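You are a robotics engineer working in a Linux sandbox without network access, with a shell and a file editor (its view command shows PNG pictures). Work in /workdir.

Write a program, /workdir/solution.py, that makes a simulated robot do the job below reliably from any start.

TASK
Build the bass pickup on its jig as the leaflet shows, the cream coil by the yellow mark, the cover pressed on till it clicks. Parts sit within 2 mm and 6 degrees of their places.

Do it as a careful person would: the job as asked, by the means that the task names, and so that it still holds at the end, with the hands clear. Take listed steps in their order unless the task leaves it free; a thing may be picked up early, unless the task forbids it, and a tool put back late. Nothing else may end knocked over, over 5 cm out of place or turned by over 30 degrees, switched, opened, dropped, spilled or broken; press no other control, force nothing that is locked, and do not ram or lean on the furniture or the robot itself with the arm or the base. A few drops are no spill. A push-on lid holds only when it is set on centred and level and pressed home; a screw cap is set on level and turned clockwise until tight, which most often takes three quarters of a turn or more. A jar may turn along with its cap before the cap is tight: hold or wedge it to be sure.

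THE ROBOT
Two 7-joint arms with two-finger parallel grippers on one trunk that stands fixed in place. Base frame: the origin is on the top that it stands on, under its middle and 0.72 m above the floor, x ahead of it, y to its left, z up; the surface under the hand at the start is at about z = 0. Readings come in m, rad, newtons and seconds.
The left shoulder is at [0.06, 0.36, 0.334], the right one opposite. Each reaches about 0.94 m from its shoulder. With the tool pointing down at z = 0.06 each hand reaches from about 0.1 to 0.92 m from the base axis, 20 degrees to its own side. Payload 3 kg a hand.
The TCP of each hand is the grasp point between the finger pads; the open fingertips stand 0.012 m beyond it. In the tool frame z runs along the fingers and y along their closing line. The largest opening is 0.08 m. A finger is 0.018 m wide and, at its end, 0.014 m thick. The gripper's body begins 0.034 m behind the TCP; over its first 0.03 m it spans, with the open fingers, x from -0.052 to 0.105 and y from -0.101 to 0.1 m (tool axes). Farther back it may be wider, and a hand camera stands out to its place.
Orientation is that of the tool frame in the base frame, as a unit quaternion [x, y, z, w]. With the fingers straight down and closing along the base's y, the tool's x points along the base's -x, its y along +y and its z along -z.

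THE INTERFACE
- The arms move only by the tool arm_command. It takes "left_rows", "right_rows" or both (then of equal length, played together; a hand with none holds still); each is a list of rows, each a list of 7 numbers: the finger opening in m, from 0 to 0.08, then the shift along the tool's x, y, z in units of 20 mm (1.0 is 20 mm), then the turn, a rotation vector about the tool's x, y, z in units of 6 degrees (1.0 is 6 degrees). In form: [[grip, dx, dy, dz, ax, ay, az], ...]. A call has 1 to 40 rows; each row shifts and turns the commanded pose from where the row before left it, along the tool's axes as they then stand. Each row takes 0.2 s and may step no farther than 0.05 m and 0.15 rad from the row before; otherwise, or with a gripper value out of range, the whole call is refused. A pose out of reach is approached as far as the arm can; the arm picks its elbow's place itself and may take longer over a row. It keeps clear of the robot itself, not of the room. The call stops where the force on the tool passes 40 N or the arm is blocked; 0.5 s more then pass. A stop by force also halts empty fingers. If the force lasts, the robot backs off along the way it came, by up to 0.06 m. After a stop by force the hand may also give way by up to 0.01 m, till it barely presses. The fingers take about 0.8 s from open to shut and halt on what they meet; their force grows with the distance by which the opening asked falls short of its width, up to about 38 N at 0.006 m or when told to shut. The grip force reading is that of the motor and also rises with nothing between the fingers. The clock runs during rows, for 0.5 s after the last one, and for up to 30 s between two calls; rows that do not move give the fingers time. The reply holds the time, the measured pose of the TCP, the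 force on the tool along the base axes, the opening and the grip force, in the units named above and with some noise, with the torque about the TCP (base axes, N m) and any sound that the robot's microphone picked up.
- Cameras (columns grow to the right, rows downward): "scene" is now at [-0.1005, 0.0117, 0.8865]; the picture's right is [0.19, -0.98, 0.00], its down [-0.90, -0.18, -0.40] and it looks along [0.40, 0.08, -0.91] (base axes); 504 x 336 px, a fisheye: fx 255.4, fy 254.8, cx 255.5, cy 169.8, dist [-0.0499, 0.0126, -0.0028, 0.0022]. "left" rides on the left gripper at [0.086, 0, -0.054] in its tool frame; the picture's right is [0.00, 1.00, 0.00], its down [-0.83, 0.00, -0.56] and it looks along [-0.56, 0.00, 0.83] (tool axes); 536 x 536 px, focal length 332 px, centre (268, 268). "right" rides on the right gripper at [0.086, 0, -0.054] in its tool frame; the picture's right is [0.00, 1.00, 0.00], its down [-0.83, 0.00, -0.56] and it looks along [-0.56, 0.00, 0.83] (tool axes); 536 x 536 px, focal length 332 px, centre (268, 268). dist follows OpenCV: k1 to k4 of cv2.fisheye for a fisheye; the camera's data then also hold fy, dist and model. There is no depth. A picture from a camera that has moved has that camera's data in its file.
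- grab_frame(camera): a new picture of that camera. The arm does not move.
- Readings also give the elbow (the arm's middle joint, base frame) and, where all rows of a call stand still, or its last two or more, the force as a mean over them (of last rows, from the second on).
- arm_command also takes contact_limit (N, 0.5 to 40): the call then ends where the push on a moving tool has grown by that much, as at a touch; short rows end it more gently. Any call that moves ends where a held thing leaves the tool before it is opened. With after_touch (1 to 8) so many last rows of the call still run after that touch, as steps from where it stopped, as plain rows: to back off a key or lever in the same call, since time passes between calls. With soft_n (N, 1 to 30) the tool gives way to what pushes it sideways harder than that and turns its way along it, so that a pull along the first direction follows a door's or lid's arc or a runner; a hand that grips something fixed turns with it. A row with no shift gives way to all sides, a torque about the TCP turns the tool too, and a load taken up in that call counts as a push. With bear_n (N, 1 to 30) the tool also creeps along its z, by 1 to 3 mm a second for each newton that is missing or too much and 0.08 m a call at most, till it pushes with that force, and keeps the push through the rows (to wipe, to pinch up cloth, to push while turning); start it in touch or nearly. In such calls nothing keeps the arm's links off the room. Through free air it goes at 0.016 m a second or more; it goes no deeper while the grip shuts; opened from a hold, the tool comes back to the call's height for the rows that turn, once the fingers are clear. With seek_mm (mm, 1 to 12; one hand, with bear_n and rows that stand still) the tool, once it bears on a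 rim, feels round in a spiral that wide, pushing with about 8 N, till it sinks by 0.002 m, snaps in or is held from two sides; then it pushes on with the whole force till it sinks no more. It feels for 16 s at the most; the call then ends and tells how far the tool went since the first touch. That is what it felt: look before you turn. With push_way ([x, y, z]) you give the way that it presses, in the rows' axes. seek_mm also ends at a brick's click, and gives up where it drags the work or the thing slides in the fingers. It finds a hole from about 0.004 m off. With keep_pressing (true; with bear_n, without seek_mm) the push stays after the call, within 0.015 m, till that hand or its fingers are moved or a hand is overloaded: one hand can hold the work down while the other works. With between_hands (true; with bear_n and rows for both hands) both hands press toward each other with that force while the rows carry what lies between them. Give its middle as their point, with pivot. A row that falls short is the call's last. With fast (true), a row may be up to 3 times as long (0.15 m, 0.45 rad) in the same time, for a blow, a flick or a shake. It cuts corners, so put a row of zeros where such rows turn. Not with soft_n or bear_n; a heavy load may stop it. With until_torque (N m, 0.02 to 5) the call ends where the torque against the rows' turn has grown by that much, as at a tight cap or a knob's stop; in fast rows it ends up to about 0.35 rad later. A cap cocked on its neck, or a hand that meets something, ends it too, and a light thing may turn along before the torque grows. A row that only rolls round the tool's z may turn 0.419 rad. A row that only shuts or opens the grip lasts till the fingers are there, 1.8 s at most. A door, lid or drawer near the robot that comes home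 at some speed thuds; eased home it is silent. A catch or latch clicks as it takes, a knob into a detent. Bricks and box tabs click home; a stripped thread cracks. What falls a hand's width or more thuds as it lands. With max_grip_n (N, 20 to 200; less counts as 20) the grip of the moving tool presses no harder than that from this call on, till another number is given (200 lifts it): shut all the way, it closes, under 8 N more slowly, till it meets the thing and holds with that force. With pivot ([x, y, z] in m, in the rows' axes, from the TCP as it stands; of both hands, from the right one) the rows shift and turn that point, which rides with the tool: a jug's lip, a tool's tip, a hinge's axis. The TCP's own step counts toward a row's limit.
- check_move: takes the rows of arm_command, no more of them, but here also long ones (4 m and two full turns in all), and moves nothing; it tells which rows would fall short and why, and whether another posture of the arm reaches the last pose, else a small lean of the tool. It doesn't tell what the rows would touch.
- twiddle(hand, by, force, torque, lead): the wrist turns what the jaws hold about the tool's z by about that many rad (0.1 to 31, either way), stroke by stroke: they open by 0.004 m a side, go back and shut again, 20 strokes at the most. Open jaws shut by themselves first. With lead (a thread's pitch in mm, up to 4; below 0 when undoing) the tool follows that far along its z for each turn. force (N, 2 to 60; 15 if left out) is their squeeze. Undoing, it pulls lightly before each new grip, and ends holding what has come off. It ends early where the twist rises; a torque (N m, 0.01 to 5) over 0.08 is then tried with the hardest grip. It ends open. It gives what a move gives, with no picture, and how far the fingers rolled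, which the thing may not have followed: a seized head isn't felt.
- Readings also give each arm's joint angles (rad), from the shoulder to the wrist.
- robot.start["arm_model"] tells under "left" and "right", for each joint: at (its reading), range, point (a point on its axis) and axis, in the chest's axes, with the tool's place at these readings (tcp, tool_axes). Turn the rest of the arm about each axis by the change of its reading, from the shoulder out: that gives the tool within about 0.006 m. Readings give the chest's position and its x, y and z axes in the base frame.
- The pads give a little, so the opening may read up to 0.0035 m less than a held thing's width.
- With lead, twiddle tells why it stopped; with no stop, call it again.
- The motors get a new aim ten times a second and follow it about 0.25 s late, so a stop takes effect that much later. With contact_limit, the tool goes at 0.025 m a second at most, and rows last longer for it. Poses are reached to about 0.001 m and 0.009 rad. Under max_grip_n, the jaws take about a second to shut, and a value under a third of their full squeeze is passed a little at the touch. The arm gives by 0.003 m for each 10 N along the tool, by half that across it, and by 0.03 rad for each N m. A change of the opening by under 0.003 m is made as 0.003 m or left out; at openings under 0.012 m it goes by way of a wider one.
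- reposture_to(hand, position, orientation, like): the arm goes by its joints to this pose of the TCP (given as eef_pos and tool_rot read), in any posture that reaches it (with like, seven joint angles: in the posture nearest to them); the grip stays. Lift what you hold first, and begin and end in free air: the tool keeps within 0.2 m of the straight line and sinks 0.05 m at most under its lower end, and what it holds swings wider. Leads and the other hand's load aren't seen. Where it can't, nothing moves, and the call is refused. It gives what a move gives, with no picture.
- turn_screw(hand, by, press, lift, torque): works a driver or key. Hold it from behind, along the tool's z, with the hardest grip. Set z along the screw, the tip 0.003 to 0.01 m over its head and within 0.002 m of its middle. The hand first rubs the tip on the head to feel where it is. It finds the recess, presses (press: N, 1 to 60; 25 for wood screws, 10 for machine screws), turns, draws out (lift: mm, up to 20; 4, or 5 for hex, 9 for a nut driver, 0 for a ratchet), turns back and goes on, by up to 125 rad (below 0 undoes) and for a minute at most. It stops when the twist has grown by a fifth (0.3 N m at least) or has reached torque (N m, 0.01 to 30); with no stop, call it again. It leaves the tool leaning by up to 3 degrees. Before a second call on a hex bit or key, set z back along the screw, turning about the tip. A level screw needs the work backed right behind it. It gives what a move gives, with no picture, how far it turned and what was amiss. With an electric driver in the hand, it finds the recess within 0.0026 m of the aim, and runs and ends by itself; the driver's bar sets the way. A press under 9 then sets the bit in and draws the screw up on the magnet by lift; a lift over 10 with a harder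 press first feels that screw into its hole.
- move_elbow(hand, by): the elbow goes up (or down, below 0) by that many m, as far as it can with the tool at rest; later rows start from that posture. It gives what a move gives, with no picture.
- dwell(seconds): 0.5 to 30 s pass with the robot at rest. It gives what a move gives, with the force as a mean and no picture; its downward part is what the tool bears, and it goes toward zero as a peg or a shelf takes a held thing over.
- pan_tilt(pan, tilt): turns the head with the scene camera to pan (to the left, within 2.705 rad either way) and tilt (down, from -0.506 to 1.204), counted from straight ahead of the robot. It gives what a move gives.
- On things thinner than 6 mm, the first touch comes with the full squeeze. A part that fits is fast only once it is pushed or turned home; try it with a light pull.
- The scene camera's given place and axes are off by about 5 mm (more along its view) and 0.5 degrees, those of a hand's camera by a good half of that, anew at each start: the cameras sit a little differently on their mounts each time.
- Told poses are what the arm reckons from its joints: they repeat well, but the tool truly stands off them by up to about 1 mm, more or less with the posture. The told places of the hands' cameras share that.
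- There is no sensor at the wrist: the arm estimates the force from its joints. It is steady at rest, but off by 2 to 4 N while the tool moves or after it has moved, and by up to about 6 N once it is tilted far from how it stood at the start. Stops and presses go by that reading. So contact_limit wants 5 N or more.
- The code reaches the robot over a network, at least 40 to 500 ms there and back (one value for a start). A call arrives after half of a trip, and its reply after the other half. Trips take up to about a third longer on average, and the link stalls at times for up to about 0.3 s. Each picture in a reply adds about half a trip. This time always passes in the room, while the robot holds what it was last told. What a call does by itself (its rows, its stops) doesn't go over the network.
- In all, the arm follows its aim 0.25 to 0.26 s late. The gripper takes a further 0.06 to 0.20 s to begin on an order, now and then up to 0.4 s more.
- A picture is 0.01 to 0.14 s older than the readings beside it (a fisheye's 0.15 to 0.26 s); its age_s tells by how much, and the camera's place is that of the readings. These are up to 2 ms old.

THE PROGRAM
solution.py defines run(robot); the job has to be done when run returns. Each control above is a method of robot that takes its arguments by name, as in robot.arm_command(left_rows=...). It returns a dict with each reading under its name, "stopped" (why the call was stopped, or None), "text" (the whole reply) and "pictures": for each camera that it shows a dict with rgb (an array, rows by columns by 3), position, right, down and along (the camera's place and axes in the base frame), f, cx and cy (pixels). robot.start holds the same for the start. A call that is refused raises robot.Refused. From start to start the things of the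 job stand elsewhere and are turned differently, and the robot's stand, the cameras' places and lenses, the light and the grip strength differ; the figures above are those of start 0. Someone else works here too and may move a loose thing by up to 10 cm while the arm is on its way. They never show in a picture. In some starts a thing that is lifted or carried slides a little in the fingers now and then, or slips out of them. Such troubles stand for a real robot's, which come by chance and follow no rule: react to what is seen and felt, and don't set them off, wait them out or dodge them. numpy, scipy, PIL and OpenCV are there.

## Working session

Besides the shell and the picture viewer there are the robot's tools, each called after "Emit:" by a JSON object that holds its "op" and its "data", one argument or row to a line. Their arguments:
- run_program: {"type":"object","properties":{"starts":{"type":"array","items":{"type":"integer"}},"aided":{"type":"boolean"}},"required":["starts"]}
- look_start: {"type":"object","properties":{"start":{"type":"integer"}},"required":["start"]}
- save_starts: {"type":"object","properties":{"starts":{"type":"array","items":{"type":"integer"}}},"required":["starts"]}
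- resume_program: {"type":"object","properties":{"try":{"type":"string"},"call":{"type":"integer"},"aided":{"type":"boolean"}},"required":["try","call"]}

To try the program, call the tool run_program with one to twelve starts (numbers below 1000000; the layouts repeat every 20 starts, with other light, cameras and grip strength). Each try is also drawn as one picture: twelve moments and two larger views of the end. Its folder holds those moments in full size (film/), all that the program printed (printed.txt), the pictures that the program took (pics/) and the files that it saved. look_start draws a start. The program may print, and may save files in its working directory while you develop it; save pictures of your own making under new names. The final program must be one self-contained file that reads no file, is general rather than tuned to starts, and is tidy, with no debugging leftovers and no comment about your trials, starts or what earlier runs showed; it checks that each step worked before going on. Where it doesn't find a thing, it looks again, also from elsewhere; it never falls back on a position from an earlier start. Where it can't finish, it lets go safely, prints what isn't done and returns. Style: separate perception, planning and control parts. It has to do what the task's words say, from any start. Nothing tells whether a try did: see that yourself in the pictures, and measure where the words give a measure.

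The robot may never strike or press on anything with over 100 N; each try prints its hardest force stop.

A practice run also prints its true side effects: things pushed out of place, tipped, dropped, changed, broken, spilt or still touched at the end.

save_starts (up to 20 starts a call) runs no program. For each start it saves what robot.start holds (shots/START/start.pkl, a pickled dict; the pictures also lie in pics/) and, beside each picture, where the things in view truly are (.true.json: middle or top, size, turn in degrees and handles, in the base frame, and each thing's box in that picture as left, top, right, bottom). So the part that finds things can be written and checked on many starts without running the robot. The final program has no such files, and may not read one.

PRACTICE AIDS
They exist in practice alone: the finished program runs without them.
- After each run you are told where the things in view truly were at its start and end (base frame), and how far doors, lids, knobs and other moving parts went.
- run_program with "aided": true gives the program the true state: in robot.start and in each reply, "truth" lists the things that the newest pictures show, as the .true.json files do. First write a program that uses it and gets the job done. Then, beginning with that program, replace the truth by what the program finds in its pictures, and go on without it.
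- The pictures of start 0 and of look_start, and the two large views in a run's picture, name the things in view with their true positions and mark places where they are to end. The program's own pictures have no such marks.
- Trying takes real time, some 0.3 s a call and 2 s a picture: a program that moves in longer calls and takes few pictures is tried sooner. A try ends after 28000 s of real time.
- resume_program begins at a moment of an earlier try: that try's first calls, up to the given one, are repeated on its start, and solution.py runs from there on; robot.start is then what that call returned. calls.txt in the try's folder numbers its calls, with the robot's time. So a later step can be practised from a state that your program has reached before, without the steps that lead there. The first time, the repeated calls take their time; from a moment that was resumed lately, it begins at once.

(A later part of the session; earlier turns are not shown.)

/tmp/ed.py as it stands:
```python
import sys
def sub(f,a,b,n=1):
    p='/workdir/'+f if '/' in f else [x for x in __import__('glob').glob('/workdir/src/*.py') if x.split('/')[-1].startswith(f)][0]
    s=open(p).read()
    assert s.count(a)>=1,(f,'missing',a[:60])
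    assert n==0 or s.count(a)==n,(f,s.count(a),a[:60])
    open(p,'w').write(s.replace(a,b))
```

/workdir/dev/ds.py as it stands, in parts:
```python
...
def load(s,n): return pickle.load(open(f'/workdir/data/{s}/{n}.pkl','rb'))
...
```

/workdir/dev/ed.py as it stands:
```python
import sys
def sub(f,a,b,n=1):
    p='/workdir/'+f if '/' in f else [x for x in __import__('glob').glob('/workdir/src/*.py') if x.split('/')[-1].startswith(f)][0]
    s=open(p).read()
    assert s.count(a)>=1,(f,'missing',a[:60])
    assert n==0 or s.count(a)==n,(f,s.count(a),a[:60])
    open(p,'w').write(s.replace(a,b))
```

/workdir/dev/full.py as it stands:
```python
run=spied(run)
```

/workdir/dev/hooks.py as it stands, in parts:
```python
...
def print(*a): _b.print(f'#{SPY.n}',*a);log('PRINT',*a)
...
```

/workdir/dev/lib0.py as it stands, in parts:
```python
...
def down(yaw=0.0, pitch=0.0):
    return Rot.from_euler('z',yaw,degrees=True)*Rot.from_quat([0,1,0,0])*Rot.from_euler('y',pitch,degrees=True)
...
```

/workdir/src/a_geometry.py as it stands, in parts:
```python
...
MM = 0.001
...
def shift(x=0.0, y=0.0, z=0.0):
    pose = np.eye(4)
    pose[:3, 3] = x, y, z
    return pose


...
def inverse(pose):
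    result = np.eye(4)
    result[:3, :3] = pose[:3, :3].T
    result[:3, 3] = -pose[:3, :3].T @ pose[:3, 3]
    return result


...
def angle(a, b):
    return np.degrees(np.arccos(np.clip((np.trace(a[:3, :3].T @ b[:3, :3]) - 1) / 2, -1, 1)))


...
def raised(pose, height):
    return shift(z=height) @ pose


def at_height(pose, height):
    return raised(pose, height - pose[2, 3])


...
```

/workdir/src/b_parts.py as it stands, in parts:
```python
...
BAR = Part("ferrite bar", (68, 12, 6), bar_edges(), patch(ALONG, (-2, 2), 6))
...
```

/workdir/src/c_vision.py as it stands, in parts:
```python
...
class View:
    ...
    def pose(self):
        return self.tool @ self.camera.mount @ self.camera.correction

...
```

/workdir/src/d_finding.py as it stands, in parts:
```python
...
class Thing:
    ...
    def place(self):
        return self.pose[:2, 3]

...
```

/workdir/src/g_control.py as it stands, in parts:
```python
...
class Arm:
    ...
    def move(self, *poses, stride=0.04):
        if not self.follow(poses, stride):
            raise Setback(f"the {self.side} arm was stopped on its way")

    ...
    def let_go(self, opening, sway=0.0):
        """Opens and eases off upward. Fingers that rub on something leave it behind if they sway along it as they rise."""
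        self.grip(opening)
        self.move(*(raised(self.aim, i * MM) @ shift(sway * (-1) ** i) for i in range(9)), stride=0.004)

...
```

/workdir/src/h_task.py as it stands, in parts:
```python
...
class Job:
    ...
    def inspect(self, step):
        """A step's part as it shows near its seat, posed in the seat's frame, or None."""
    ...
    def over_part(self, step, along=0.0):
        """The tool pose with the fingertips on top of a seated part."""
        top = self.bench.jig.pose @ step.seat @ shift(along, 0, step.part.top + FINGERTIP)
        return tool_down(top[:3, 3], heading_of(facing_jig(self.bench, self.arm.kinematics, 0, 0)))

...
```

```bash
cd /workdir && cat src/d_finding.py src/e_kinematics.py; cat dev/b.sh dev/inject.py
```

```text
# ======================================================================== perception: finding things

@dataclass(eq=False)
class Thing:
    part: Part
    pose: np.ndarray
    score: float = 1.0

    @property
    def place(self):
        return self.pose[:2, 3]

    @property
    def boxes(self):
        return self.pose @ self.part.boxes

    @property
    def lying(self):
        return self.part in POLES and tilt_of(self.pose) > 45

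    @property
    def on_side(self):
        return self.part in FLAT_PARTS and abs(self.pose[2, 1]) > abs(self.pose[2, 2])


class Grid:
    """Square cells over a level area."""

    def __init__(self, middle, half, cell):
        self.cell, self.corner = cell, np.asarray(middle) - half
        self.shape = tuple(fft.next_fast_len(int(n)) for n in (2 * np.ones(2) * half / cell)[::-1])
        self.places = self.corner + np.dstack(np.indices(self.shape)[::-1]) * cell

    def lay(self, view, image, height):
        """The image as if painted on a level plane, and the cells that it shows."""
        to_camera = (inverse(view.pose) @ shift(*self.corner, height))[:3, [0, 1, 3]] * [self.cell, self.cell, 1]
        lens = np.array([[view.focal, 0, view.centre[0]], [0, view.focal, view.centre[1]], [0, 0, 1]])
        laid = cv2.warpPerspective(np.dstack([image, view.free * view.steep]), lens @ to_camera, self.shape[::-1],
                                   flags=cv2.INTER_LINEAR | cv2.WARP_INVERSE_MAP)
        rows, columns = np.ogrid[:self.shape[0], :self.shape[1]]
        ahead = to_camera[2, 0] * columns + to_camera[2, 1] * rows + to_camera[2, 2] > 0
        return laid[..., :-1], (cv2.erode(laid[..., -1], np.ones((5, 5), np.uint8)) > 0.99) & ahead

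    def under(self, block):
        """The cells that a box lies over."""
        mask = np.zeros(self.shape, np.uint8)
        cells = np.round((corners_of(block)[:, :2] - self.corner) / self.cell).astype(np.int32)
        return cv2.fillConvexPoly(mask, cv2.convexHull(cells), 1).astype(bool)

    def relief(self, things):
        """How high the things stand over each cell, in whole millimetres."""
        heights = np.zeros(self.shape, np.float32)
        for thing in things:
            for part_box in thing.boxes:
                heights = np.maximum(heights, self.under(part_box) * np.float32(round(corners_of(part_box)[:, 2].max() / MM)))
        for board in (thing for thing in things if thing.part is POLE_BOARD):
            for hole in carry(board.pose, np.c_[RACK_HOLES, np.zeros(len(RACK_HOLES))] * MM):
                heights[(np.linalg.norm(self.places - hole[:2], axis=-1) < 5 * MM) & (heights == 16)] = 8
        return heights


def levels_of(heights):
    levels, cells = np.unique(heights, return_counts=True)
    return levels[cells > 150]


def peaks_of(scores, floor):
    peaks = map(tuple, np.argwhere((scores == ndimage.maximum_filter(scores, 7)) & (scores > floor)))
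    return sorted(peaks, key=lambda peak: -scores[peak])


def proposals(views, edges, levels, yaws, grid, count):
    """Likely poses of a thing that rests at one of the levels, best first: its plan is slid over the grid."""
    spectra = []
    for level in levels:
        field, cover = np.zeros(grid.shape, np.complex64), np.zeros(grid.shape, np.float32)
        for view in views:
            tone, seen = grid.lay(view, view.tone, level + np.median(edges[:, 2]))
            field += edge_field(*gradients(tone), 14 * view.noise) @ [1, 1j] * seen
            cover += seen
        spectra.append(ndimage.fourier_gaussian(fft.fft2(field / (cover + 0.7)), 0.8))
    best, choice = np.full(grid.shape, -1, np.float32), np.zeros((*grid.shape, 2))
    for yaw in yaws:
        places, tangents = carry(turn("z", yaw), edges[:, :3]), carry(turn("z", yaw), edges[:, 3:6])
        template = np.zeros(grid.shape, np.complex64)
        np.add.at(template, tuple(np.round(places[:, 1::-1] / grid.cell).astype(int).T), -(tangents @ [1, 1j, 0]) ** 2)
        template = fft.fft2(template / len(edges)).conj()
        for level, spectrum in zip(levels, spectra):
            scores = fft.ifft2(spectrum * template).real
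            choice[scores > best] = level, yaw
            best = np.maximum(best, scores)
    return [shift(*grid.places[peak], choice[peak][0]) @ turn("z", choice[peak][1]) for peak in peaks_of(best, 0.02)[:count]]


def straight_edges(views, middle, half, longest):
    """The ends of straight edges in space, the surest first: lines in one view, at the heights that suit the others."""
    heights, shares, found = np.arange(2, 85, 2) * MM, np.linspace(0.05, 0.95, 8)[:, None], []
    for view in views:
        segments = cv2.createLineSegmentDetector().detect(np.uint8(15 * view.tone[..., 0]))[0]
        for segment in [] if segments is None else segments.reshape(-1, 2, 2):
            if np.linalg.norm(segment[1] - segment[0]) < 28 or sample(view.free, np.linspace(*segment, 9)).mean() < 0.5:
                continue
            first, last = (view.unproject(pixel, heights) for pixel in segment)
            ends = np.stack(np.broadcast_arrays(first[:, None], last), 2).reshape(-1, 2, 3)
            ends = ends[(np.linalg.norm(ends[:, 1] - ends[:, 0], axis=1) < longest) & (np.abs(ends[..., :2] - middle) < half).all((1, 2))]
            scores = np.zeros(len(ends))
            for other in views if len(ends) else []:
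                start, end = np.split(other.project(ends), 2, axis=1)
                way = unit(end - start) @ [1, 1j]
                scores -= (sample(other.field(1.5), start + shares * (end - start)) @ [1, -1j] * way ** 2).real.mean(1)
            found += [(scores[best], ends[best]) for best in np.argsort(-scores)[:1]]
    return [ends for _, ends in sorted(found, key=lambda item: -item[0])]


def merit(views, part, poses, sigma=0, every=1):
    """The agreement of a part's edges. Any long edge passes for the plain bar, so edges that run on count against that."""
    score = agreement(views, part.edges[::every], poses, sigma)
    if part is not BAR:
        return score
    beyond = [agreement(views, np.array(line((end * 38, side * 6, 6), (end * 50, side * 6, 6), [(0, 0, 1), (0, side, 0)])), poses, sigma)
              for end in (-1, 1) for side in (-1, 1)]
    return score - 0.4 * np.max(beyond, 0)


def along_edge(views, part, start, end):
    """The likeliest pose of a flat part, leaning or on its side, that has an edge on a line."""
    (x, y, z), span = end - start, np.linalg.norm(end - start)
    edge = shift(*(start + end) / 2) @ turn("z", np.degrees(np.arctan2(y, x))) @ turn("y", -np.degrees(np.arcsin(z / span)))
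    sides = [(part.length, shift(0, part.width / 2, -height)) for height in (0, part.height)]
    sides += [(part.width, shift(0, part.length / 2, -part.top) @ turn("z", 90))]
    rolled = np.array([edge @ turn("z", way) @ turn("x", roll) for way in (0, 180) for roll in range(-90, 91, 6)])
    slid = np.array([shift(share * (length - span)) @ side for length, side in sides for share in np.linspace(-0.5, 0.5, 7)])
    poses = (rolled[:, None] @ slid).reshape(-1, 4, 4)
    return poses[merit(views, part, poses, 3, every=len(part.edges) // 50).argmax()]


@dataclass
class Looks:
    """What it takes to accept a match: its agreement, and bounds on brightness, redness and yellowness."""
    agreement: float
    slack: np.ndarray
    low: tuple = (-9, -9, -9)
    high: tuple = (9, 9, 9)


LEVEL_SLACK = leeway(2, 2, 0, 0, 0, 2)
LOOKS = {
    JIG: Looks(0.22, LEVEL_SLACK, low=(-9, -9, 1.8), high=(9, 1.6, 9)),
    POLE_BOARD: Looks(0.42, LEVEL_SLACK),
    COIL_BOARD: Looks(0.42, LEVEL_SLACK),
    COVER: Looks(0.42, leeway(2, 2, 4, 5, 4, 2), low=(-9, -0.1, -9), high=(0.7, 0.6, 9)),
    RED: Looks(0.55, leeway(2, 3, 4, 14, 6, 2), low=(-9, 2, -9)),
    CREAM: Looks(0.55, leeway(2, 3, 4, 14, 6, 2), low=(0.1, 0.2, -9), high=(9, 1, 9)),
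    PLATE: Looks(0.45, leeway(2, 2, 4, 4, 3, 2), low=(-9, 0.1, -9), high=(9, 0.95, 9)),
    BAR: Looks(0.40, leeway(2, 2, 4, 4, 3, 2), low=(-9, 0.28, -9), high=(9, 0.92, 9)),
}
POLE_SURE = 0.45


def right_colour(views, part, pose):
    if not len(part.spots):
        return True
    seen = tint_at(views, carry(pose, part.spots))
    return np.all(seen > LOOKS[part].low) and np.all(seen < LOOKS[part].high)


def match(views, part, pose, slack):
    """The part as it fits the views best near a pose."""
    pose = refine(views, part.edges, search(views, part.edges, pose, slack), slack)
    return Thing(part, pose, agreement(views, part.edges, pose))


def boxes_of(things):
    return np.concatenate([thing.boxes for thing in things] + [[TABLE]])


def solids_of(things):
    """The boxes that no part can pass through: all but the jig's pins."""
    return np.concatenate([thing.boxes[:1] if thing.part is JIG else thing.boxes for thing in things] + [[TABLE]])


def walls_of(things):
    """Thin boxes along the things' sides, which hold their long edges."""
    sides = [solid @ turn("z", way) for solid in solids_of(things)[:-1] for way in range(0, 360, 90)]
    shares = [min(1.2 * MM / np.linalg.norm(side[:3, 0]), 1) for side in sides]
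    return [side @ shift(1 - share) @ np.diag([share, 1, 1, 1]) for side, share in zip(sides, shares)]


def resting(thing, supports):
    """The pose in which a flat part comes to rest at its place: as low as the supports let its middle sink."""
    grid = Grid(thing.place, 0.06, MM)
    clearances = np.full(grid.shape, np.inf)
    for part_box in thing.part.boxes:
        under = grid.under(thing.pose @ part_box @ shift(z=-1) @ np.diag([0.99, 0.97, 0, 1]))
        clearances[under] = np.minimum(clearances[under], part_box[2, 3] - part_box[2, 2])
    under = np.isfinite(clearances)
    rows = np.c_[grid.places[under] - thing.place, np.ones(under.sum())]
    plane = optimize.linprog(UP, -rows, (clearances - grid.relief(supports) * MM)[under], bounds=(-1, 1)).x
    normal = unit(np.r_[-plane[:2], 1])
    across = unit(np.cross(normal, thing.pose[:3, 0]))
    pose = shift(*thing.place + (thing.pose[:2, 2] - normal[:2]) * thing.part.height, plane[2])
    pose[:3, :3] = np.column_stack([np.cross(across, normal), across, normal])
    return pose


def settled(views, thing, supports):
    """The thing as it would rest on the supports, unless the views clearly speak against that."""
    rested = thing
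    for _ in range(2):
        rested = match(views, thing.part, resting(rested, supports), leeway(1, 1, 0.05, 0.1, 0.1, 1))
    return rested if rested.score > 0.8 * thing.score else thing


def find_part(views, part, middle, half, supports, others, dropped=False):
    """The best match for a part in an area, if it is good enough and doesn't run into other things."""
    if dropped:
        views = [view.without(walls_of(supports + others)) for view in views]
    grid = Grid(middle, half + part.length / 2, 1.5 * MM)
    top = part.edges[(part.edges[:, 12] == 0) & (part.edges[:, 8] > 0.5)]
    if part in (JIG, *BOARDS):
        poses = [pose @ turn("z", way) for pose in proposals(views, top, [0.0], range(0, 360, 2), grid, 6) for way in (0, 180)]
    else:
        poses = proposals(views, top, levels_of(grid.relief(supports)) * MM, range(0, 180, 3), grid, 10)
    found = [match(views, part, pose, LOOKS[part].slack) for pose in poses]
    if dropped:
        for ends in straight_edges(views, middle, half, part.length + 4 * MM)[:24]:
            rough = search(views, part.edges, along_edge(views, part, *ends), leeway(4, 3, 3, 6, 4, 4), sigmas=(4, 3, 3))
            found.append(match(views, part, rough, leeway(3, 1.5, 1.5, 4, 2, 2)))
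    for thing in sorted(found, key=lambda thing: -merit(views, part, thing.pose)):
        if (thing.score > (0.25 if dropped else LOOKS[part].agreement) and right_colour(views, part, thing.pose)
                and separation(thing.boxes, solids_of(supports + others)).min() > -5 * MM):
            return thing if part in (JIG, *BOARDS) else settled(views, thing, supports + others)
    return None


def metal_map(view):
    """How silver and how golden each pixel is."""
    light, red, yellow = cv2.split(view.tint - view.camera.grey)
    silver = 0.6 * light - np.minimum(2 * np.hypot(red - 0.38, yellow - 0.48), 1.2)
    return np.dstack([silver, np.clip(yellow - 0.8 * red - 0.4, 0, 1.2)])


def in_focus(grid, views, images, height):
    """The images averaged on a level plane, so that only what lies in it stays sharp; and how well it is seen."""
    total = cover = 0.0
    for view, image in zip(views, images):
        laid, seen = grid.lay(view, image, height)
        weight = (seen * np.clip(2 * cv2.blur(np.float32(seen), (25, 25)) - 1, 0.02, 1))[..., None]
        total, cover = total + weight * laid, cover + weight
    return blur(total / (cover + 1e-3), 1.0), np.clip(cover / 1.5, 0, 1)


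def contrast(image, core, ring, strictness):
    """By how much a shape's core stands out from a ring around it, at every cell."""
    core_mean, ring_mean = (cv2.filter2D(image, -1, np.float32(shape / shape.sum())) for shape in (core, ring))
    return (0.7 * core_mean + 0.3 * cv2.erode(image, np.uint8(core))
            - (1 - strictness) * ring_mean - strictness * cv2.dilate(image, np.uint8(ring)))


def pole_blobs(grid, views, images, level, room):
    """Spots that look like a pole piece standing or lying at a level: kind, pose, slack and contrast."""
    y, x = np.mgrid[-17:18, -17:18]
    image, seen = in_focus(grid, views, images, level + 22 * MM)
    scores = contrast(image, np.hypot(x, y) < 3.2, np.abs(np.hypot(x, y) - 6.8) < 0.5, 0.45) * seen * room
    for peak in peaks_of(scores.max(-1), 0.07)[:40]:
        yield POLES[scores[peak].argmax()], shift(*grid.places[peak], level + 11 * MM), leeway(1, 1, 0.2, 0, 0, 0), scores[peak].max()
    image, seen = in_focus(grid, views, images, level + 7 * MM)
    yaws, scores = np.arange(0, 180, 12), []
    for yaw in yaws:
        turned = (x + 1j * y) * np.exp(-1j * np.radians(yaw))
        along, across = np.abs(turned.real), np.abs(turned.imag)
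        ring = np.abs(np.maximum(along - 14, across - 6.3)) < 0.5
        scores.append(contrast(image, (along < 9) & (across < 1.6), ring, 0.8) * seen * room)
    scores = np.stack(scores, 2)
    for peak in peaks_of(scores.max((2, 3)), 0.07)[:20]:
        way, kind = divmod(scores[peak].argmax(), 2)
        pose = shift(*grid.places[peak], level + 4.75 * MM) @ turn("z", yaws[way]) @ turn("y", 90)
        yield POLES[kind], pose, leeway(0.2, 1, 1, 6, 0, 0), scores[peak].max()


def find_poles(views, middle, half, others):
    """The loose pole pieces in an area, on the table or on the other things, the surest first."""
    grid, images, found = Grid(middle, half + 20 * MM, MM), [metal_map(view) for view in views], []
    heights = grid.relief(others)
    for level in levels_of(heights):
        room = ndimage.maximum_filter(heights == level, 7) & (ndimage.maximum_filter(heights, 3) <= level)
        room = np.dstack([room, room])
        for jig in (thing for thing in others if thing.part is JIG):
            room[grid.under(jig.pose @ JIG_MARK), POLES.index(GOLD)] = False
        for part, pose, slack, score in pole_blobs(grid, views, images, level * MM, room):
            pose = refine(views, part.edges, pose, slack, reaches=(2, 1.5))
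            found.append(Thing(part, pose, score + agreement(views, part.edges, pose)))
    return distinct(thing for thing in found if thing.score > POLE_SURE)


def distinct(things):
    """The things, the surest first, without those that are a second sighting of another."""
    kept = []
    for thing in sorted(things, key=lambda thing: -thing.score):
        if all(np.linalg.norm(thing.place - other.place) > (9 if thing.score > 0.8 * other.score else 12) * MM for other in kept):
            kept.append(thing)
    return kept


def second_look(views, thing):
    """The thing as close views show it, or None if the last of them doesn't."""
    if thing.part in POLES:
        slack = leeway(0.2, 1.5, 1.5, 5, 0, 0) if thing.lying else leeway(1.5, 1.5, 0.3, 0, 0, 0)
    else:
        slack = leeway(2, 2, 0.3, 0, 0, 2) if tilt_of(thing.pose) < 2 else leeway(2, 2, 1, 2, 1, 2)
    seen = match(views, thing.part, thing.pose, slack)
    return seen if agreement(views[-1:], thing.part.edges, seen.pose) > (0.25 if thing.part in POLES else 0.35) else None


def in_hand(view, held):
    """A held thing, posed in the tool frame, as the view shows it: it may have slid between the pads."""
    if held.part in POLES:
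        slacks = leeway(0.02, 0.02, 0.5, 0, 0, 0), leeway(0.02, 0.02, 5, 0, 0, 0)
    else:
        slacks = leeway(0.5, 0.1, 0.2, 0.1, 0.5, 0.1), leeway(4, 0.1, 4, 0.1, 6, 0.1)
    stayed, slid = (match([view], held.part, view.tool @ held.pose, slack) for slack in slacks)
    best = slid if slid.score > stayed.score + 0.08 else stayed
    return Thing(held.part, inverse(view.tool) @ best.pose, best.score)


def bore_filled(views, part, seat):
    """Whether the top of a pole piece of the right colour shows at its seat."""
    _, red, yellow = tint_at(views, carry(seat, part.spots))
    return yellow - 0.8 * red > 0.7 if part is GOLD else red < 1 and yellow - 0.8 * red < 0.7


def on_seat(views, part, seat):
    """The part as it shows near its seat, or None."""
    if part in POLES:
        top = part.edges[part.edges[:, 2] > 10.5 * MM]
        slack = leeway(0.3, 0.3, 2, 0, 0, 0)
        pose = refine(views, top, search(views, top, seat, slack), slack)
        return Thing(part, pose, agreement(views, top, pose)) if bore_filled(views, part, seat) else None
    thing = match(views, part, seat, leeway(1, 1, 1.5, 2, 2, 1.5))
    return thing if thing.score > 0.3 and right_colour(views, part, thing.pose) else None


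# ======================================================================== planning: what the arms reach

class Kinematics:
    """One arm's joints, as the robot describes them."""

    def __init__(self, start, side):
        model = start["arm_model"][side]
        chest = shift(*start["chest position"])
        chest[:3, :3] = np.transpose(start["chest axes"])
        self.zero = np.array(model["at"])
        self.low, self.high = np.transpose(model["range"])
        self.points = carry(chest, model["point"])
        self.axes = unit(np.array(model["axis"]) @ chest[:3, :3].T)
        tool = shift(*model["tcp"])
        tool[:3, :3] = Rotation.from_matrix(np.transpose(model["tool_axes"])).as_matrix()
        self.tool = chest @ tool
        self.shoulder, self.sense = self.points[0], np.sign(self.axes[0, 2])
        self.inward = -np.sign(self.shoulder[1])

    def forward(self, joints):
        """The tool's pose, and a point on each joint's axis with that axis."""
        pose, points, axes = np.eye(4), [], []
        for point, axis, change in zip(self.points, self.axes, joints - self.zero):
            points.append(carry(pose, point))
            axes.append(pose[:3, :3] @ axis)
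            joint = nudge(np.r_[point, axis * change])
            joint[:3, 3] -= joint[:3, :3] @ point
            pose = pose @ joint
        return pose @ self.tool, np.array(points), np.array(axes)

    def bearing(self, point):
        return np.degrees(np.arctan2(point[1] - self.shoulder[1], point[0] - self.shoulder[0]))

    def heading(self, pose):
        """The pose's heading, counted so that it never jumps within the wrist's range."""
        middle = self.bearing(pose[:3, 3]) - self.sense * np.degrees(self.low[6] + self.high[6]) / 2
        return middle + wrap(heading_of(pose) - middle)

    def awkwardness(self, pose):
        """One for each quarter turn of the hand from facing across the table, and more where the arm is folded up."""
        stretch = np.linalg.norm(pose[:2, 3] - self.shoulder[:2])
        return abs(self.heading(pose) - 90 * self.inward) / 90 + max(0.385 - stretch, 0) / 0.015

    def posture(self, pose):
        """Joint angles that reach the pose with the elbow up, or None."""
        bearing = self.bearing(pose[:3, 3])
        base, roll = np.radians([bearing, bearing - self.heading(pose)]) * self.sense
        margin = np.array([0.1, 0.1, 0.1, 0.06, 0.1, 0.1, 0.15])
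        low, high = self.low + margin, self.high - margin
        low[3] = 0.95
        for swing in (0.0, 0.5, -0.5):
            joints = np.array([base - swing, 0.2, swing, 2.2, 0.0, 0.7, roll])
            for _ in range(40):
                reached, points, axes = self.forward(joints)
                twist = cv2.Rodrigues(pose[:3, :3] @ reached[:3, :3].T)[0].ravel()
                error = np.r_[pose[:3, 3] - reached[:3, 3], 0.3 * twist]
                if np.linalg.norm(error) < 1e-4:
                    return joints
                jacobian = np.vstack([np.cross(axes, reached[:3, 3] - points).T, 0.3 * axes.T])
                step = jacobian.T @ np.linalg.solve(jacobian @ jacobian.T + 1e-4 * np.eye(6), error)
                joints = np.clip(joints + step * min(1.0, 0.3 / np.abs(step).max()), low, high)
        return None


#!/bin/sh
cd /workdir && python dev/build.py dev/spy.py dev/hooks.py ${1:-dev/full.py}
# dev only: drops parts on purpose near the jig
import random as _rnd
_INJ=dict(armed=False,left={})
DROPS={PLATE:2,BAR:2,CREAM:2,RED:2,SILVER:3,GOLD:3,COVER:2}
def _arm_it(s,step):
    n=_INJ['left'].setdefault(step.part,DROPS.get(step.part,0))
    _INJ['armed']=n>0 and (step.part not in POLES or _rnd.random()<0.6);_INJ['part']=step.part;_INJ['job']=s;_INJ['step']=step
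_wrap(Job,'insert',before=_arm_it)
_follow=Arm.follow
def _f(self,poses,stride=0.04,**limits):
    if _INJ['armed'] and self.held and not limits:
        seat=(_INJ['job'].bench.jig.pose@_INJ['step'].seat)[:2,3]
        if np.linalg.norm((poses[-1]@self.held.pose)[:2,3]-seat)<0.005:
            _INJ['armed']=False;_INJ['left'][_INJ['part']]-=1
            d=_rnd.uniform(0,0.10)
            k=next(i for i,p in enumerate(poses) if np.linalg.norm((p@self.held.pose)[:2,3]-seat)<d+0.005)
            rows=self._rows(poses[:k+2],stride,8)
            n=len(self._rows(poses[:k+1],stride,8))
            rows+=[[0]*7]*2
            for r in rows[n-_rnd.randint(0,1):]: r[0]=self.gap+0.008
            log('INJECT',_INJ['part'].name,round(d*1000))
            self.robot.arm_command(**{f"{self.side}_rows":rows})
            self.robot.arm_command(**{f"{self.side}_rows":[[self.gap+0.008,0,0,-1,0,0,0]]})
            r=dict(self.robot.arm_command(**{f"{self.side}_rows":[[0]*7]*3}));r['stopped']='injected'
            return self._read(r)
    return _follow(self,poses,stride,**limits)
Arm.follow=_f
def _tr(r,s,*a):
    p=_INJ.get('part')
    if p: log('TRUE',[(np.round(np.array(t['centre'])*1000).tolist(),t['yaw'],t['tilt']) for t in (SPY.truth or []) if p.name in t['name']])
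_wrap(Bench,'take_stock',after=_tr)
_run0=run
def _run1(robot): _INJ.update(armed=False,left={},part=None);_run0(robot)
run=spied(_run1)
```

```bash
cd /workdir && cat dev/spy.py dev/hooks.py dev/full.py; ls runs | tail -30; ls runs/023_start17 | head -20
```

```text
import pickle as _pk, time as _tm, traceback as _tb
_LOG=[]
def log(*a):
    with np.printoptions(suppress=True,linewidth=200,precision=4): _LOG.append(' '.join(str(x) for x in a))
def fmt(T): s=step_of(T);return np.r_[s[:3]*1000,np.degrees(s[3:])].round(2)
class Spy:
    """dev only: logs calls, saves pictures"""
    def __init__(s,robot):
        s._r=robot;s.start=robot.start;s.Refused=robot.Refused;s.n=0;s.truth=robot.start.get('truth');s.last=robot.start
    def __getattr__(s,name):
        f=getattr(s._r,name)
        def g(**k):
            s.n+=1
            try: r=f(**k)
            except s._r.Refused as e:
                log(f'  #{s.n}',name,'REFUSED',str(e)[:200]);raise
            if r.get('truth') is not None: s.truth=r['truth']
            if name=='grab_frame':
                c=k['camera'];d=dict(r['pictures'][c]);d['rgb']=cv2.imencode('.png',d['rgb'])[1]
                _pk.dump(dict(side=c,picture=d,pos=s.last.get(c+'_eef_pos'),gap=s.last.get(c+'_finger_gap'),truth=r.get('truth'),camera=(CAMS[c].mount,CAMS[c].correction,CAMS[c].grey) if c in CAMS else None),open(f'v{s.n:04d}.pkl','wb'))
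                log(f'  #{s.n} PIC',c)
            elif name=='check_move': log(f'  #{s.n} check',r['text'][:150])
            else:
                s.last=r
                side=k.get('hand') or ('left' if 'left_rows' in k else 'right' if 'right_rows' in k else None)
                extra=[l for l in r['text'].splitlines() if l and not l.startswith(('left_','right_','time_s','chest','head pan','left joints','right joints','stopped'))]
                if side: log(f'  #{s.n}',name[:5],side[0],f"t={r['time_s']:.1f}",(np.array(r[side+'_eef_pos'])*1000).round(1),'F',r.get(side+'_mean force',r[side+'_contact_force']),'gap',round(r[side+'_finger_gap']*1000,1),r[side+'_finger_force'],{a:b for a,b in k.items() if a not in('left_rows','right_rows','hand','position','orientation','like')} or '','q',np.round(r[side+'_joint angles'],2).tolist(),(r['stopped'] or '')[:90],' | '.join(extra)[:300])
                elif extra: log(f'  #{s.n}',name,' | '.join(extra)[:300])
            return r
        return g
CAMS={}
_arm_init=Arm.__init__
def _init(self,robot,side): _arm_init(self,robot,side);CAMS[side]=self.camera
Arm.__init__=_init
def spied(fn):
    def run(robot):
        global SPY
        _LOG.clear();CAMS.clear();t=_tm.process_time()
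        SPY=Spy(robot)
        try: fn(SPY)
        except Exception: print(_tb.format_exc()[-900:]);log(_tb.format_exc())
        finally:
            log('cpu',_tm.process_time()-t,'calls',SPY.n)
            open('log.txt','w').write('\n'.join(_LOG)+'\n')
    return run
import builtins as _b
def print(*a): _b.print(f'#{SPY.n}',*a);log('PRINT',*a)
def _truth_near(part,pose):
    T=[t for t in (SPY.truth or []) if part.name in t['name']]
    if not T: return ''
    c=carry(pose,[0,0,0 if part in POLES else part.height/2]) if part is not JIG else carry(pose,[0,0,.0265])
    t=min(T,key=lambda t:np.linalg.norm(c-t['centre']))
    return f"err {((c-t['centre'])*1000).round(1)} yaw {wrap(yaw_of(pose)-t['yaw'],180) if part not in POLES else 0:.1f} tilt {tilt_of(pose):.1f}/{t['tilt']}"
def _d(t): return t and f"{t.part.name} {(t.pose[:3,3]*1000).round(1)} s{t.score:.2f} {_truth_near(t.part,t.pose)}"
def _wrap(owner,name,before=None,after=None):
    f=owner[name] if isinstance(owner,dict) else getattr(owner,name)
    def g(*a,**k):
        if before: before(*a,**k)
        r=f(*a,**k)
        if after: after(r,*a,**k)
        return r
    if isinstance(owner,dict): owner[name]=g
    else: setattr(owner,name,g)
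_G=globals();_last={}
_wrap(_G,'match',after=lambda r,*a:_last.update(prev=_last.get('m'),m=r))
_wrap(Job,'fit',before=lambda s,st:log('=====',st.part.name,st.seat[:3,3]*1000))
_wrap(Job,'take',before=lambda s,g:log('GRASP',s.arm.side,_d(g.thing),g.onward,'cost',round(g.cost,1),'open',round(g.opening*1000,1),'pitch',g.pitch,'hold',(g.hold[:3,3]*1000).round(),'head',round(heading_of(g.tool()))))
_wrap(Job,'measure_jig',after=lambda r,s:log('JIG',s.arm.side,_d(s.bench.jig),fmt(s.arm.camera.correction)))
_wrap(Job,'survey',before=lambda s,*a:log('SURVEY',a))
_wrap(Job,'hand_over',before=lambda s,*a:log('HANDOVER'))
_wrap(Job,'lay_down',before=lambda s,*a:log('LAYDOWN'))
_wrap(Job,'jig_in_place',before=lambda s,v:_last.update(j=s.bench.jig.pose),after=lambda r,s,v:log('JIGCHECK',r,round(_last['m'].score,2),fmt(inverse(_last['j'])@_last['m'].pose)[[0,1,5]],_truth_near(JIG,s.bench.jig.pose)))
_wrap(Bench,'take_stock',after=lambda r,s,*a:log('STOCK',*[f"{t.part.name[:6]}{(t.pose[:3,3]*1000).round().astype(int).tolist()}t{tilt_of(t.pose):.0f}s{t.score:.2f}" for t in s.loose]))
_wrap(_G,'second_look',after=lambda r,v,t:log('SECOND',bool(r),round(agreement(v[-1:],t.part.edges,_last['m'].pose),2),fmt(inverse(t.pose)@_last['m'].pose),_truth_near(t.part,_last['m'].pose)))
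_wrap(_G,'in_hand',after=lambda r,v,t:log('INHAND',round(_last['prev'].score,2),round(_last['m'].score,2),fmt(inverse(t.pose)@r.pose),'slid',fmt(inverse(v.tool@t.pose)@_last['m'].pose),_truth_near(t.part,v.tool@r.pose)))
_wrap(_G,'on_seat',after=lambda r,v,p,seat:log('SEAT',p.name,r and (round(r.score,2),fmt(inverse(seat)@r.pose)),tint_at(v,carry(seat,p.spots)).round(2),_truth_near(p,seat)))
def _e(r,s,reply):
    if hasattr(s,'aim') and _LOG and _LOG[-1].startswith(f'  #{SPY.n} '): _LOG[-1]+=' e '+str(np.r_[(s.pose[:3,3]-s.aim[:3,3])*1000,fmt(inverse(s.aim)@s.pose)[3:]].round(1).tolist())
_wrap(Arm,'_read',after=_e)
def _save_state(s,step):
    b=s.bench
    st=dict(call=SPY.n,k=len(b.done),loose=[(t.part.name,t.pose,t.score) for t in b.loose],jig=b.jig.pose,backdrop=b.backdrop,arm=s.arm.side,last_seen={p.name:v for p,v in b.last_seen.items()},
      arms={a.side:dict(kin=a.kinematics.__dict__,cam=a.camera.__dict__,own={k:v for k,v in a.__dict__.items() if k not in('robot','kinematics','camera')},jig=s.jig_seen_by.get(a)) for a in (s.left,s.right)})
    _pk.dump(st,open(f'state{len(b.done)}.pkl','wb'))
_wrap(Job,'fit',before=_save_state)
run=spied(run)
011_start12
012_start0
012_start12
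013_start0
014_start0
014_start1
014_start2
014_start3
015_start4
015_start5
015_start6
016_start0
016_start1
016_start16
017_start16
018_start16
019_start16
020_start16
021_start14
021_start17
021_start19
021_start5
021_start6
022_start17
023_start10
023_start17
023_start4
023_start7
023_start8
023_start9
calls.txt
film
film.png
log.txt
pics
printed.txt
solution.py
state0.pkl
state1.pkl
v0006.pkl
v0010.pkl
v0014.pkl
v0018.pkl
v0022.pkl
v0026.pkl
v0030.pkl
v0035.pkl
v0039.pkl
v0044.pkl
v0049.pkl
```

```bash
cd /workdir && cat > dev/endtruth.py <<'E'
import sys,glob,pickle,numpy as np
for run in sys.argv[1:]:
    fs=sorted(glob.glob(f'/workdir/runs/{run}/v*.pkl'))
    last={}
    for f in fs:
        d=pickle.load(open(f,'rb'));T=d.get('truth') or []
        J=[t for t in T if 'jig' in t['name']]
        if not J: continue
        j=J[0];a=np.radians(j['yaw']);R=np.array([[np.cos(a),np.sin(a)],[-np.sin(a),np.cos(a)]])
        for t in T:
            p=R@(np.array(t['centre'])-j['centre'])[:2]*1000
            if np.linalg.norm(p)<40 and t is not j and 'pole' not in t['name']: last[t['name']]=(p.round(1).tolist(),round(t['centre'][2]*1000,1),round((t['yaw']-j['yaw']+90)%180-90,1))
    print(run,{k[:12]:v for k,v in last.items()})
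E
python dev/endtruth.py $(ls runs | grep -E '^0(14|15|16|2[0-3])')
```

```text
014_start0 {'pickup base ': ([-1.0, 0.0], 24.0, 0.0), 'ferrite bar': ([0.0, 0.0], 25.0, -1.0)}
014_start1 {'pickup base ': ([1.0, -4.0], 57.0, -2.0), 'ferrite bar': ([1.0, -3.0], 58.0, -2.0)}
014_start2 {'pickup base ': ([0.0, 0.0], 24.0, 0.0), 'ferrite bar': ([0.0, 0.0], 25.0, 0.0), 'cream coil': ([-0.0, -13.0], 35.0, 0.0), 'red coil': ([1.0, 12.0], 35.0, 0.0), 'pickup cover': ([0.0, 0.0], 33.0, 0.0)}
014_start3 {'pickup base ': ([0.0, 0.0], 24.0, 0.0), 'ferrite bar': ([0.0, 1.0], 25.0, 0.0), 'cream coil': ([-0.0, -12.0], 35.0, 0.0), 'red coil': ([0.0, 12.0], 35.0, 0.0), 'pickup cover': ([0.0, 0.0], 33.0, 0.0)}
015_start4 {'pickup base ': ([-1.0, 0.0], 24.0, 0.0), 'ferrite bar': ([-28.0, 5.0], 28.0, 18.0)}
015_start5 {}
015_start6 {}
016_start0 {'pickup base ': ([0.0, 0.0], 24.0, 0.0), 'ferrite bar': ([0.0, 1.0], 25.0, 0.0), 'cream coil': ([-0.0, -13.0], 35.0, 0.0), 'red coil': ([-1.0, 12.0], 35.0, 0.0), 'pickup cover': ([0.0, 0.0], 33.0, 0.0)}
016_start1 {'pickup base ': ([0.0, 0.0], 24.0, 0.0), 'ferrite bar': ([-1.0, 1.0], 25.0, -1.0), 'cream coil': ([-1.0, -12.0], 35.0, 0.0), 'red coil': ([0.0, 12.0], 35.0, -1.0), 'pickup cover': ([0.0, 0.0], 33.0, 0.0)}
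016_start16 {'pickup base ': ([0.0, 0.0], 24.0, 0.0), 'ferrite bar': ([1.0, -0.0], 25.0, 0.0), 'cream coil': ([-0.0, -12.0], 35.0, 1.0), 'red coil': ([0.0, 12.0], 35.0, 0.0)}
020_start16 {}
021_start14 {'pickup base ': ([0.0, 0.0], 24.0, 0.0), 'ferrite bar': ([-1.0, 1.0], 25.0, 0.0), 'cream coil': ([-0.0, -13.0], 35.0, 0.0), 'red coil': ([0.0, 12.0], 35.0, 0.0), 'pickup cover': ([0.0, 0.0], 33.0, 0.0)}
021_start17 {'pickup base ': ([0.0, 0.0], 24.0, 0.0), 'ferrite bar': ([1.0, -0.0], 25.0, 0.0), 'cream coil': ([-0.0, -12.0], 35.0, 0.0), 'red coil': ([1.0, 12.0], 35.0, 0.0)}
021_start19 {'pickup base ': ([0.0, 1.0], 24.0, 0.0), 'ferrite bar': ([0.0, 0.0], 25.0, 0.0), 'cream coil': ([-0.0, -12.0], 35.0, 0.0), 'red coil': ([0.0, 12.0], 35.0, 0.0), 'pickup cover': ([0.0, 0.0], 33.0, 0.0)}
021_start5 {'pickup base ': ([0.0, 1.0], 24.0, 0.0), 'ferrite bar': ([1.0, 1.0], 25.0, -1.0), 'cream coil': ([-0.0, -12.0], 35.0, 0.0), 'red coil': ([0.0, 12.0], 35.0, 0.0), 'pickup cover': ([0.0, 0.0], 33.0, 0.0)}
021_start6 {'pickup base ': ([0.0, 0.0], 24.0, 0.0), 'ferrite bar': ([0.0, 1.0], 25.0, 0.0), 'cream coil': ([1.0, -12.0], 35.0, 0.0), 'red coil': ([-1.0, 12.0], 35.0, 0.0), 'pickup cover': ([0.0, 0.0], 33.0, 0.0)}
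022_start17 {}
023_start10 {'pickup base ': ([0.0, 0.0], 24.0, 0.0), 'ferrite bar': ([-1.0, 1.0], 25.0, 0.0), 'cream coil': ([-0.0, -13.0], 35.0, 0.0), 'red coil': ([-1.0, 13.0], 35.0, 0.0), 'pickup cover': ([0.0, 0.0], 34.0, 0.0)}
023_start17 {'pickup base ': ([0.0, 1.0], 24.0, 0.0), 'ferrite bar': ([1.0, 1.0], 25.0, 1.0)}
023_start4 {'pickup base ': ([0.0, 1.0], 24.0, 0.0), 'ferrite bar': ([1.0, 1.0], 25.0, 0.0), 'cream coil': ([-0.0, -12.0], 35.0, 0.0), 'red coil': ([-1.0, 13.0], 35.0, 0.0), 'pickup cover': ([0.0, 0.0], 33.0, 0.0)}
023_start7 {'pickup base ': ([-1.0, 0.0], 24.0, 0.0), 'ferrite bar': ([-1.0, 0.0], 25.0, 0.0), 'cream coil': ([-1.0, -13.0], 35.0, 0.0), 'red coil': ([-1.0, 12.0], 35.0, 0.0)}
023_start8 {'pickup base ': ([1.0, -0.0], 24.0, 0.0), 'ferrite bar': ([0.0, 0.0], 25.0, 0.0), 'cream coil': ([1.0, -13.0], 35.0, 0.0), 'red coil': ([1.0, 12.0], 35.0, 0.0), 'pickup cover': ([1.0, -0.0], 33.0, 0.0)}
023_start9 {'pickup base ': ([0.0, 0.0], 24.0, 0.0), 'ferrite bar': ([1.0, -0.0], 25.0, 0.0), 'cream coil': ([-1.0, -13.0], 35.0, 0.0), 'red coil': ([-1.0, 12.0], 35.0, -1.0), 'pickup cover': ([0.0, 0.0], 33.0, 0.0)}
```

```bash
cd /workdir && grep -n "ferrite" runs/023_start17/log.txt | cut -c1-220 | head -12; sed -n '/===== ferrite/,/SURVEY/p' runs/023_start17/log.txt | cut -c1-200 | tail -42
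```

```text
117:===== ferrite bar [ 0.  0. 22.]
120:GRASP right ferrite bar [280.4 190.4  16. ] s0.56 err [-0.6  0.4  0. ] yaw -0.2 tilt 0.0/0 to the jig cost 0.2 open 26.0 pitch 0 hold [ 0.  0. 14.] head 105
157:SEAT ferrite bar (np.float64(0.61), array([ 1.92,  1.07, -0.56,  2.64,  1.03,  1.03])) [-0.41  0.6   0.52] err [-1.2  0.8  0.2] yaw -1.2 tilt 0.0/0
158:PRINT The ferrite bar is not on its seat.
174:PRINT Setback: the hands can't get at the ferrite bar.
175:PRINT Setback: the hands can't get at the ferrite bar.
176:PRINT Setback: the hands can't get at the ferrite bar.
177:PRINT Setback: the hands can't get at the ferrite bar.
178:PRINT Setback: the hands can't get at the ferrite bar.
179:PRINT Setback: the hands can't get at the ferrite bar.
180:PRINT Setback: the hands can't get at the ferrite bar.
181:PRINT Setback: the hands can't get at the ferrite bar.
  #129 check every row is in reach
  #130 arm_c r t=213.5 [280.6 189.7 100.9] F [0.23, -0.2, 1.01] gap 26.2 0.0  q [0.77, 0.52, 0.42, 2.05, -0.34, 0.64, -0.41]   e [0.2, -0.7, 0.9, -0.2, -0.2, 0.2]
GRASP right ferrite bar [280.4 190.4  16. ] s0.56 err [-0.6  0.4  0. ] yaw -0.2 tilt 0.0/0 to the jig cost 0.2 open 26.0 pitch 0 hold [ 0.  0. 14.] head 105
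  #132 PIC right
SECOND True 0.71 [ 0.01 -0.69 -0.41  0.    0.   -0.19] err [ 0.1  0.6 -0.4] yaw -0.4 tilt 0.0/0
  #133 arm_c r t=217.5 [281.4 191.4  59.6] F [0.3, -0.5, 1.6] gap 26.2 0.1 {'contact_limit': 8.0} q [0.81, 0.61, 0.37, 2.03, -0.4, 0.57, -0.37]   e [0.3, 0.8, -0.0, 0.2, -0.1, 0.0]
  #135 PIC right
SECOND True 0.74 [ 0.01 -0.18 -0.25 -0.    0.    0.09] err [ 0.2  0.6 -0.6] yaw -0.3 tilt 0.0/0
  #136 arm_c r t=221.8 [281.9 190.2  29.7] F [0.9, -1.2, 1.9] gap 26.2 0.0 {'contact_limit': 8.0} q [0.83, 0.68, 0.33, 2.01, -0.43, 0.52, -0.35]   e [0.7, -0.4, 0.3, 0.2, -0.1, 0.1]
  #137 arm_c r t=223.3 [281.3 190.7  29.6] F [1.46, 1.12, 1.22] gap 11.2 45.3  q [0.83, 0.68, 0.34, 2.0, -0.42, 0.54, -0.35]   e [0.1, 0.1, 0.2, -0.2, 0.2, 0.1]
  #138 arm_c r t=224.8 [281.  190.1  95.2] F [0.6, -0.1, 0.7] gap 11.2 44.5  q [0.78, 0.54, 0.41, 2.04, -0.35, 0.64, -0.4]   e [-0.2, -0.5, 0.2, -0.2, 0.2, 0.1]
  #139 check every row is in reach
  #140 arm_c r t=227.0 [289.7  20.   77.8] F [-0.5, -0.8, 0.6] gap 11.2 45.2  q [0.61, 0.26, 0.37, 2.57, -0.3, 0.35, -0.32]   e [-0.1, 0.3, 0.6, 0.2, 0.2, 0.1]
  #142 PIC right
INHAND 0.9 0.77 [-0.08 -0.32 -0.    0.07 -0.33  0.11] slid [-0.95 -0.04  0.7   0.06  0.13  0.02] err [ 0.1  0.7 -0.3] yaw -0.2 tilt 0.2/0
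JIGCHECK True 0.73 [-0.4   0.22  0.06] err [-0.1 -0.2 -0.3] yaw -0.2 tilt 0.0/0
  #143 arm_c r t=229.4 [289.7  19.9  77.9] F [-0.4, -0.9, 0.4] gap 11.2 44.9  q [0.61, 0.26, 0.37, 2.57, -0.3, 0.35, -0.32]   e [0.1, -0.1, 0.7, 0.2, -0.2, -0.0]
  #144 arm_c r t=234.7 [290.   19.2  38.1] F [0.9, -0.2, 0.4] gap 11.2 45.3 {'contact_limit': 8.0} q [0.67, 0.38, 0.28, 2.53, -0.41, 0.27, -0.24] stopped in row 22 (right hand): the force on the tool 
  #145 arm_c r t=236.2 [290.1  19.3  95.2] F [0.5, -1.1, 0.2] gap 11.2 45.6  q [0.56, 0.21, 0.43, 2.57, -0.23, 0.4, -0.38]   e [0.1, 0.1, 0.2, -0.1, -0.1, 0.1]
  #146 check every row is in reach
  #147 arm_c r t=237.6 [289.4  20.1  76.9] F [0.7, 0.6, 1.6] gap 11.2 45.4  q [0.59, 0.26, 0.38, 2.56, -0.31, 0.36, -0.3]   e [-0.2, 0.1, -0.3, 0.3, 0.1, -0.0]
  #149 PIC right
INHAND 0.9 0.9 [-0.02 -0.04 -0.01 -0.01  0.43  0.02] slid [-0.17 -0.    0.1  -0.08  0.51  0.07] err [-0.2  0.8 -1.2] yaw -0.2 tilt 0.6/1
JIGCHECK True 0.75 [-0.15 -0.01 -0.01] err [-0.1 -0.2 -0.3] yaw -0.2 tilt 0.0/0
  #150 arm_c r t=239.9 [289.4  20.   76.9] F [1.8, 0.3, 0.4] gap 11.2 45.2  q [0.58, 0.26, 0.39, 2.56, -0.3, 0.35, -0.33]   e [-0.1, 0.0, -0.3, -0.3, 0.2, -0.5]
  #151 arm_c r t=245.0 [289.7  19.5  38.4] F [0.7, -1.2, 0.3] gap 11.2 44.7 {'contact_limit': 8.0} q [0.66, 0.38, 0.28, 2.54, -0.43, 0.26, -0.23] stopped in row 22 (right hand): the force on the tool 
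  #152 arm_c r t=251.4 [290.8  18.7  35.7] F [-0.54, -0.89, 8.27] gap 11.2 45.5 {'bear_n': 8.0, 'seek_mm': 3} q [0.66, 0.39, 0.28, 2.54, -0.44, 0.24, -0.24] stopped in row 3 (right hand): it sank and 
  #153 arm_c r t=252.2 [290.8  18.7  35.7] F [1.3, 1.1, 1.4] gap 11.2 45.3 {'contact_limit': 8.0} q [0.66, 0.39, 0.28, 2.54, -0.44, 0.24, -0.24]   e [0.0, 0.0, 0.5, -0.1, 0.1, 0.2]
  #154 arm_c r t=253.1 [290.7  18.8  36.5] F [0.6, -0.6, 0.7] gap 11.2 45.1  q [0.66, 0.39, 0.28, 2.54, -0.44, 0.24, -0.24]   e [-0.1, 0.1, 0.1, -0.1, -0.1, 0.2]
  #155 arm_c r t=254.3 [290.4  18.8  36.5] F [-0.87, -1.13, 1.27] gap 13.9 0.0  q [0.66, 0.39, 0.28, 2.54, -0.44, 0.24, -0.24]   e [-0.4, 0.1, 0.1, 0.0, 0.0, 0.2]
  #156 arm_c r t=260.2 [291.   14.5  43.3] F [-0.1, -0.6, 0.6] gap 13.9 0.0  q [0.64, 0.36, 0.3, 2.56, -0.42, 0.25, -0.26]   e [0.1, -0.2, -1.1, 0.1, -0.1, 0.1]
  #157 arm_c r t=261.5 [290.6  13.7  93.8] F [0.0, 0.8, 0.4] gap 13.9 0.0  q [0.52, 0.2, 0.45, 2.6, -0.24, 0.36, -0.39]   e [-0.3, -1.0, -1.2, -0.1, -0.1, 0.1]
  #158 check every row is in reach
  #159 arm_c r t=263.0 [290.1  39.9  99.8] F [-0.33, -0.47, 0.63] gap 79.6 0.0  q [0.55, 0.23, 0.46, 2.52, -0.25, 0.42, -0.34]   e [0.1, 0.1, -1.2, -0.1, 0.1, 0.1]
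  #161 PIC right
  #162 check every row is in reach
  #163 arm_c r t=267.3 [307.3  29.4 101.5] F [0.71, 0.72, 0.48] gap 79.6 0.0  q [0.7, 0.21, 0.29, 2.52, -0.15, 0.42, 0.6]   e [0.0, -0.4, 0.5, 0.2, -0.0, 0.1]
  #165 PIC right
JIGCHECK True 0.72 [ 0.09 -0.13  0.04] err [-0.2 -0.2 -0.3] yaw -0.2 tilt 0.0/0
SEAT ferrite bar (np.float64(0.61), array([ 1.92,  1.07, -0.56,  2.64,  1.03,  1.03])) [-0.41  0.6   0.52] err [-1.2  0.8  0.2] yaw -1.2 tilt 0.0/0
PRINT The ferrite bar is not on its seat.
SURVEY (array([0.2899, 0.0198]), array([0.12, 0.13]))
```

```bash
cd /workdir/dev && python - <<'E'
from ed import sub
sub('h','''        """Whether a step's part sits in its place. One that stands proud is nudged down."""
        for _ in range(2):
            seen = self.inspect(step)
            if not seen or np.linalg.norm(seen.place) > 2 * MM:
                return False
            if seen.pose[2, 3] < 1.5 * MM and angle(seen.pose, np.eye(4)) < 4:
                return True
            top = self.over_part(step, -0.1 * step.seat[0, 3])
''','''        """Whether a step's part sits in its place. One that stands proud is nudged down, and so is the bar, whose height hardly shows."""
        for _ in range(2):
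            seen = self.inspect(step)
            if not seen or np.linalg.norm(seen.place) > 3 * MM:
                return False
            if step.part is not BAR and seen.pose[2, 3] < 1.5 * MM and angle(seen.pose, np.eye(4)) < 4:
                return True
            top = self.over_part(step, np.copysign(20 * MM, seen.place[0]) if step.part is BAR else -0.1 * step.seat[0, 3])
''')
sub('h','''                arm.move(at_height(arm.aim, arm.pose[2, 3] + 0.7 * MM))
                arm.let_go(''','''                astray = (inverse(goal) @ arm.aim)[0, 3] if step.part is BAR else 0.0
                arm.move(at_height(arm.aim @ shift(-astray), arm.pose[2, 3] + 0.7 * MM))
                arm.let_go(''')
sub('g','''        self.move(*(raised(self.aim, i * MM) @ shift(sway * (-1) ** i) for i in range(9)), stride=0.004)''',
'''        swings = [1, -1, 1, -1, 1, -1, 1, -0.5, 0.25, 0]
        self.move(*(raised(self.aim, i * MM) @ shift(sway * swing) for i, swing in enumerate(swings)), stride=0.004)''')
E
./b.sh && time python t22.py 2>&1 | tail -30
```

```text
0 15 r1 r0 r1 r0 r0 r1 l0 l4H(p0,a10,o14) l0 l0 l0 l0 l0 2
1 15 r1 r0 r0 r0 l0 l0 l1 l4H(p0,a10,o14) l0 l0 l0 l0 l1 2
2 15 r0 r0 r1 r1 r0 l0 l0 l1 l0 l0 l0 l3H(p0,a10,o14) l1 1
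3 15 r0 r0 r1 r1 l0 l0 l0 l1 l0 l0 l0 l0 l1 1
4 15 r4(p0,a9,o14) r0 r2 r3(p0,a0,o14) r0 r0 l0 l0 l0 l0 l0 l0 l1 1
5 15 r4(p0,a18,o14) r0 r1 r0 r0 l0 l0 l1 l0 l0 l0 l3H(p0,a10,o14) l2 1
6 15 r2 r0 r6T(p0,a9,o14) r1 l0 l0 l0 l1 l0 l0 l0 l0 l0 1
7 15 r3(p0,a9,o14) r0 r1 r3(p0,a0,o14) l0 l0 l0 l4H(p0,a10,o14) l0 l0 l0 l0 l1 2
8 15 r2 r0 r3(p-8,a19,o14) r1 l0 l0 l0 l1 l0 l0 l0 l0 l1 2
9 15 r2 r0 r2 r0 l0 l0 l0 l4H(p0,a10,o14) l0 l0 l0 l0 l2 2
10 15 r0 r0 r1 r0 r0 l0 l0 l0 l0 l0 l0 l0 l1 2
11 15 r3(p-8,a19,o14) r0 r0 r0 l0 l0 l1 l3(p-12,a2,o14) l0 l0 l0 l0 l1 1
12 15 r0 r0 r1 r0 r1 l0 l0 l0 l0 l0 l0 l0 l0 1
13 15 r0 r0 r0 r2 l0 l0 l0 l2 l0 l0 l0 l0 l1 2
14 15 r3(p0,a9,o14) r0 r5T(p0,a9,o14) r4(p0,a0,o9) r2 l0 l0 l4H(p0,a10,o14) l0 l0 l3H(p0,a10,o14) l4H(p0,a10,o14) l0 2
15 15 r0 r0 r0 r1 l0 l0 l0 l0 l0 l0 l0 l0 l1 1
16 15 r9(p-24,a39,o14) r0 r0 r1 l0 l0 l0 l26T(p-12,a2,o16) l0 l0 l0 l1 l1 2
17 15 r0 r0 r1 r0 r1 l0 l0 l3H(p0,a10,o14) l0 l0 l0 l9H(p4,a9,o6) l15(p16,a38,o14) 2
18 15 r0 r0 r0 r1 l0 l0 l2 l8(p-12,a6,o9) l0 l0 l0 l0 l1 1
19 15 r4(p0,a18,o14) r0 r0 r5T(p0,a0,o14) l0 l0 l0 l0 l0 l0 l0 l0 l5(p16,a20,o14) 1
real	0m39.767s
user	0m38.420s
sys	0m0.637s
```

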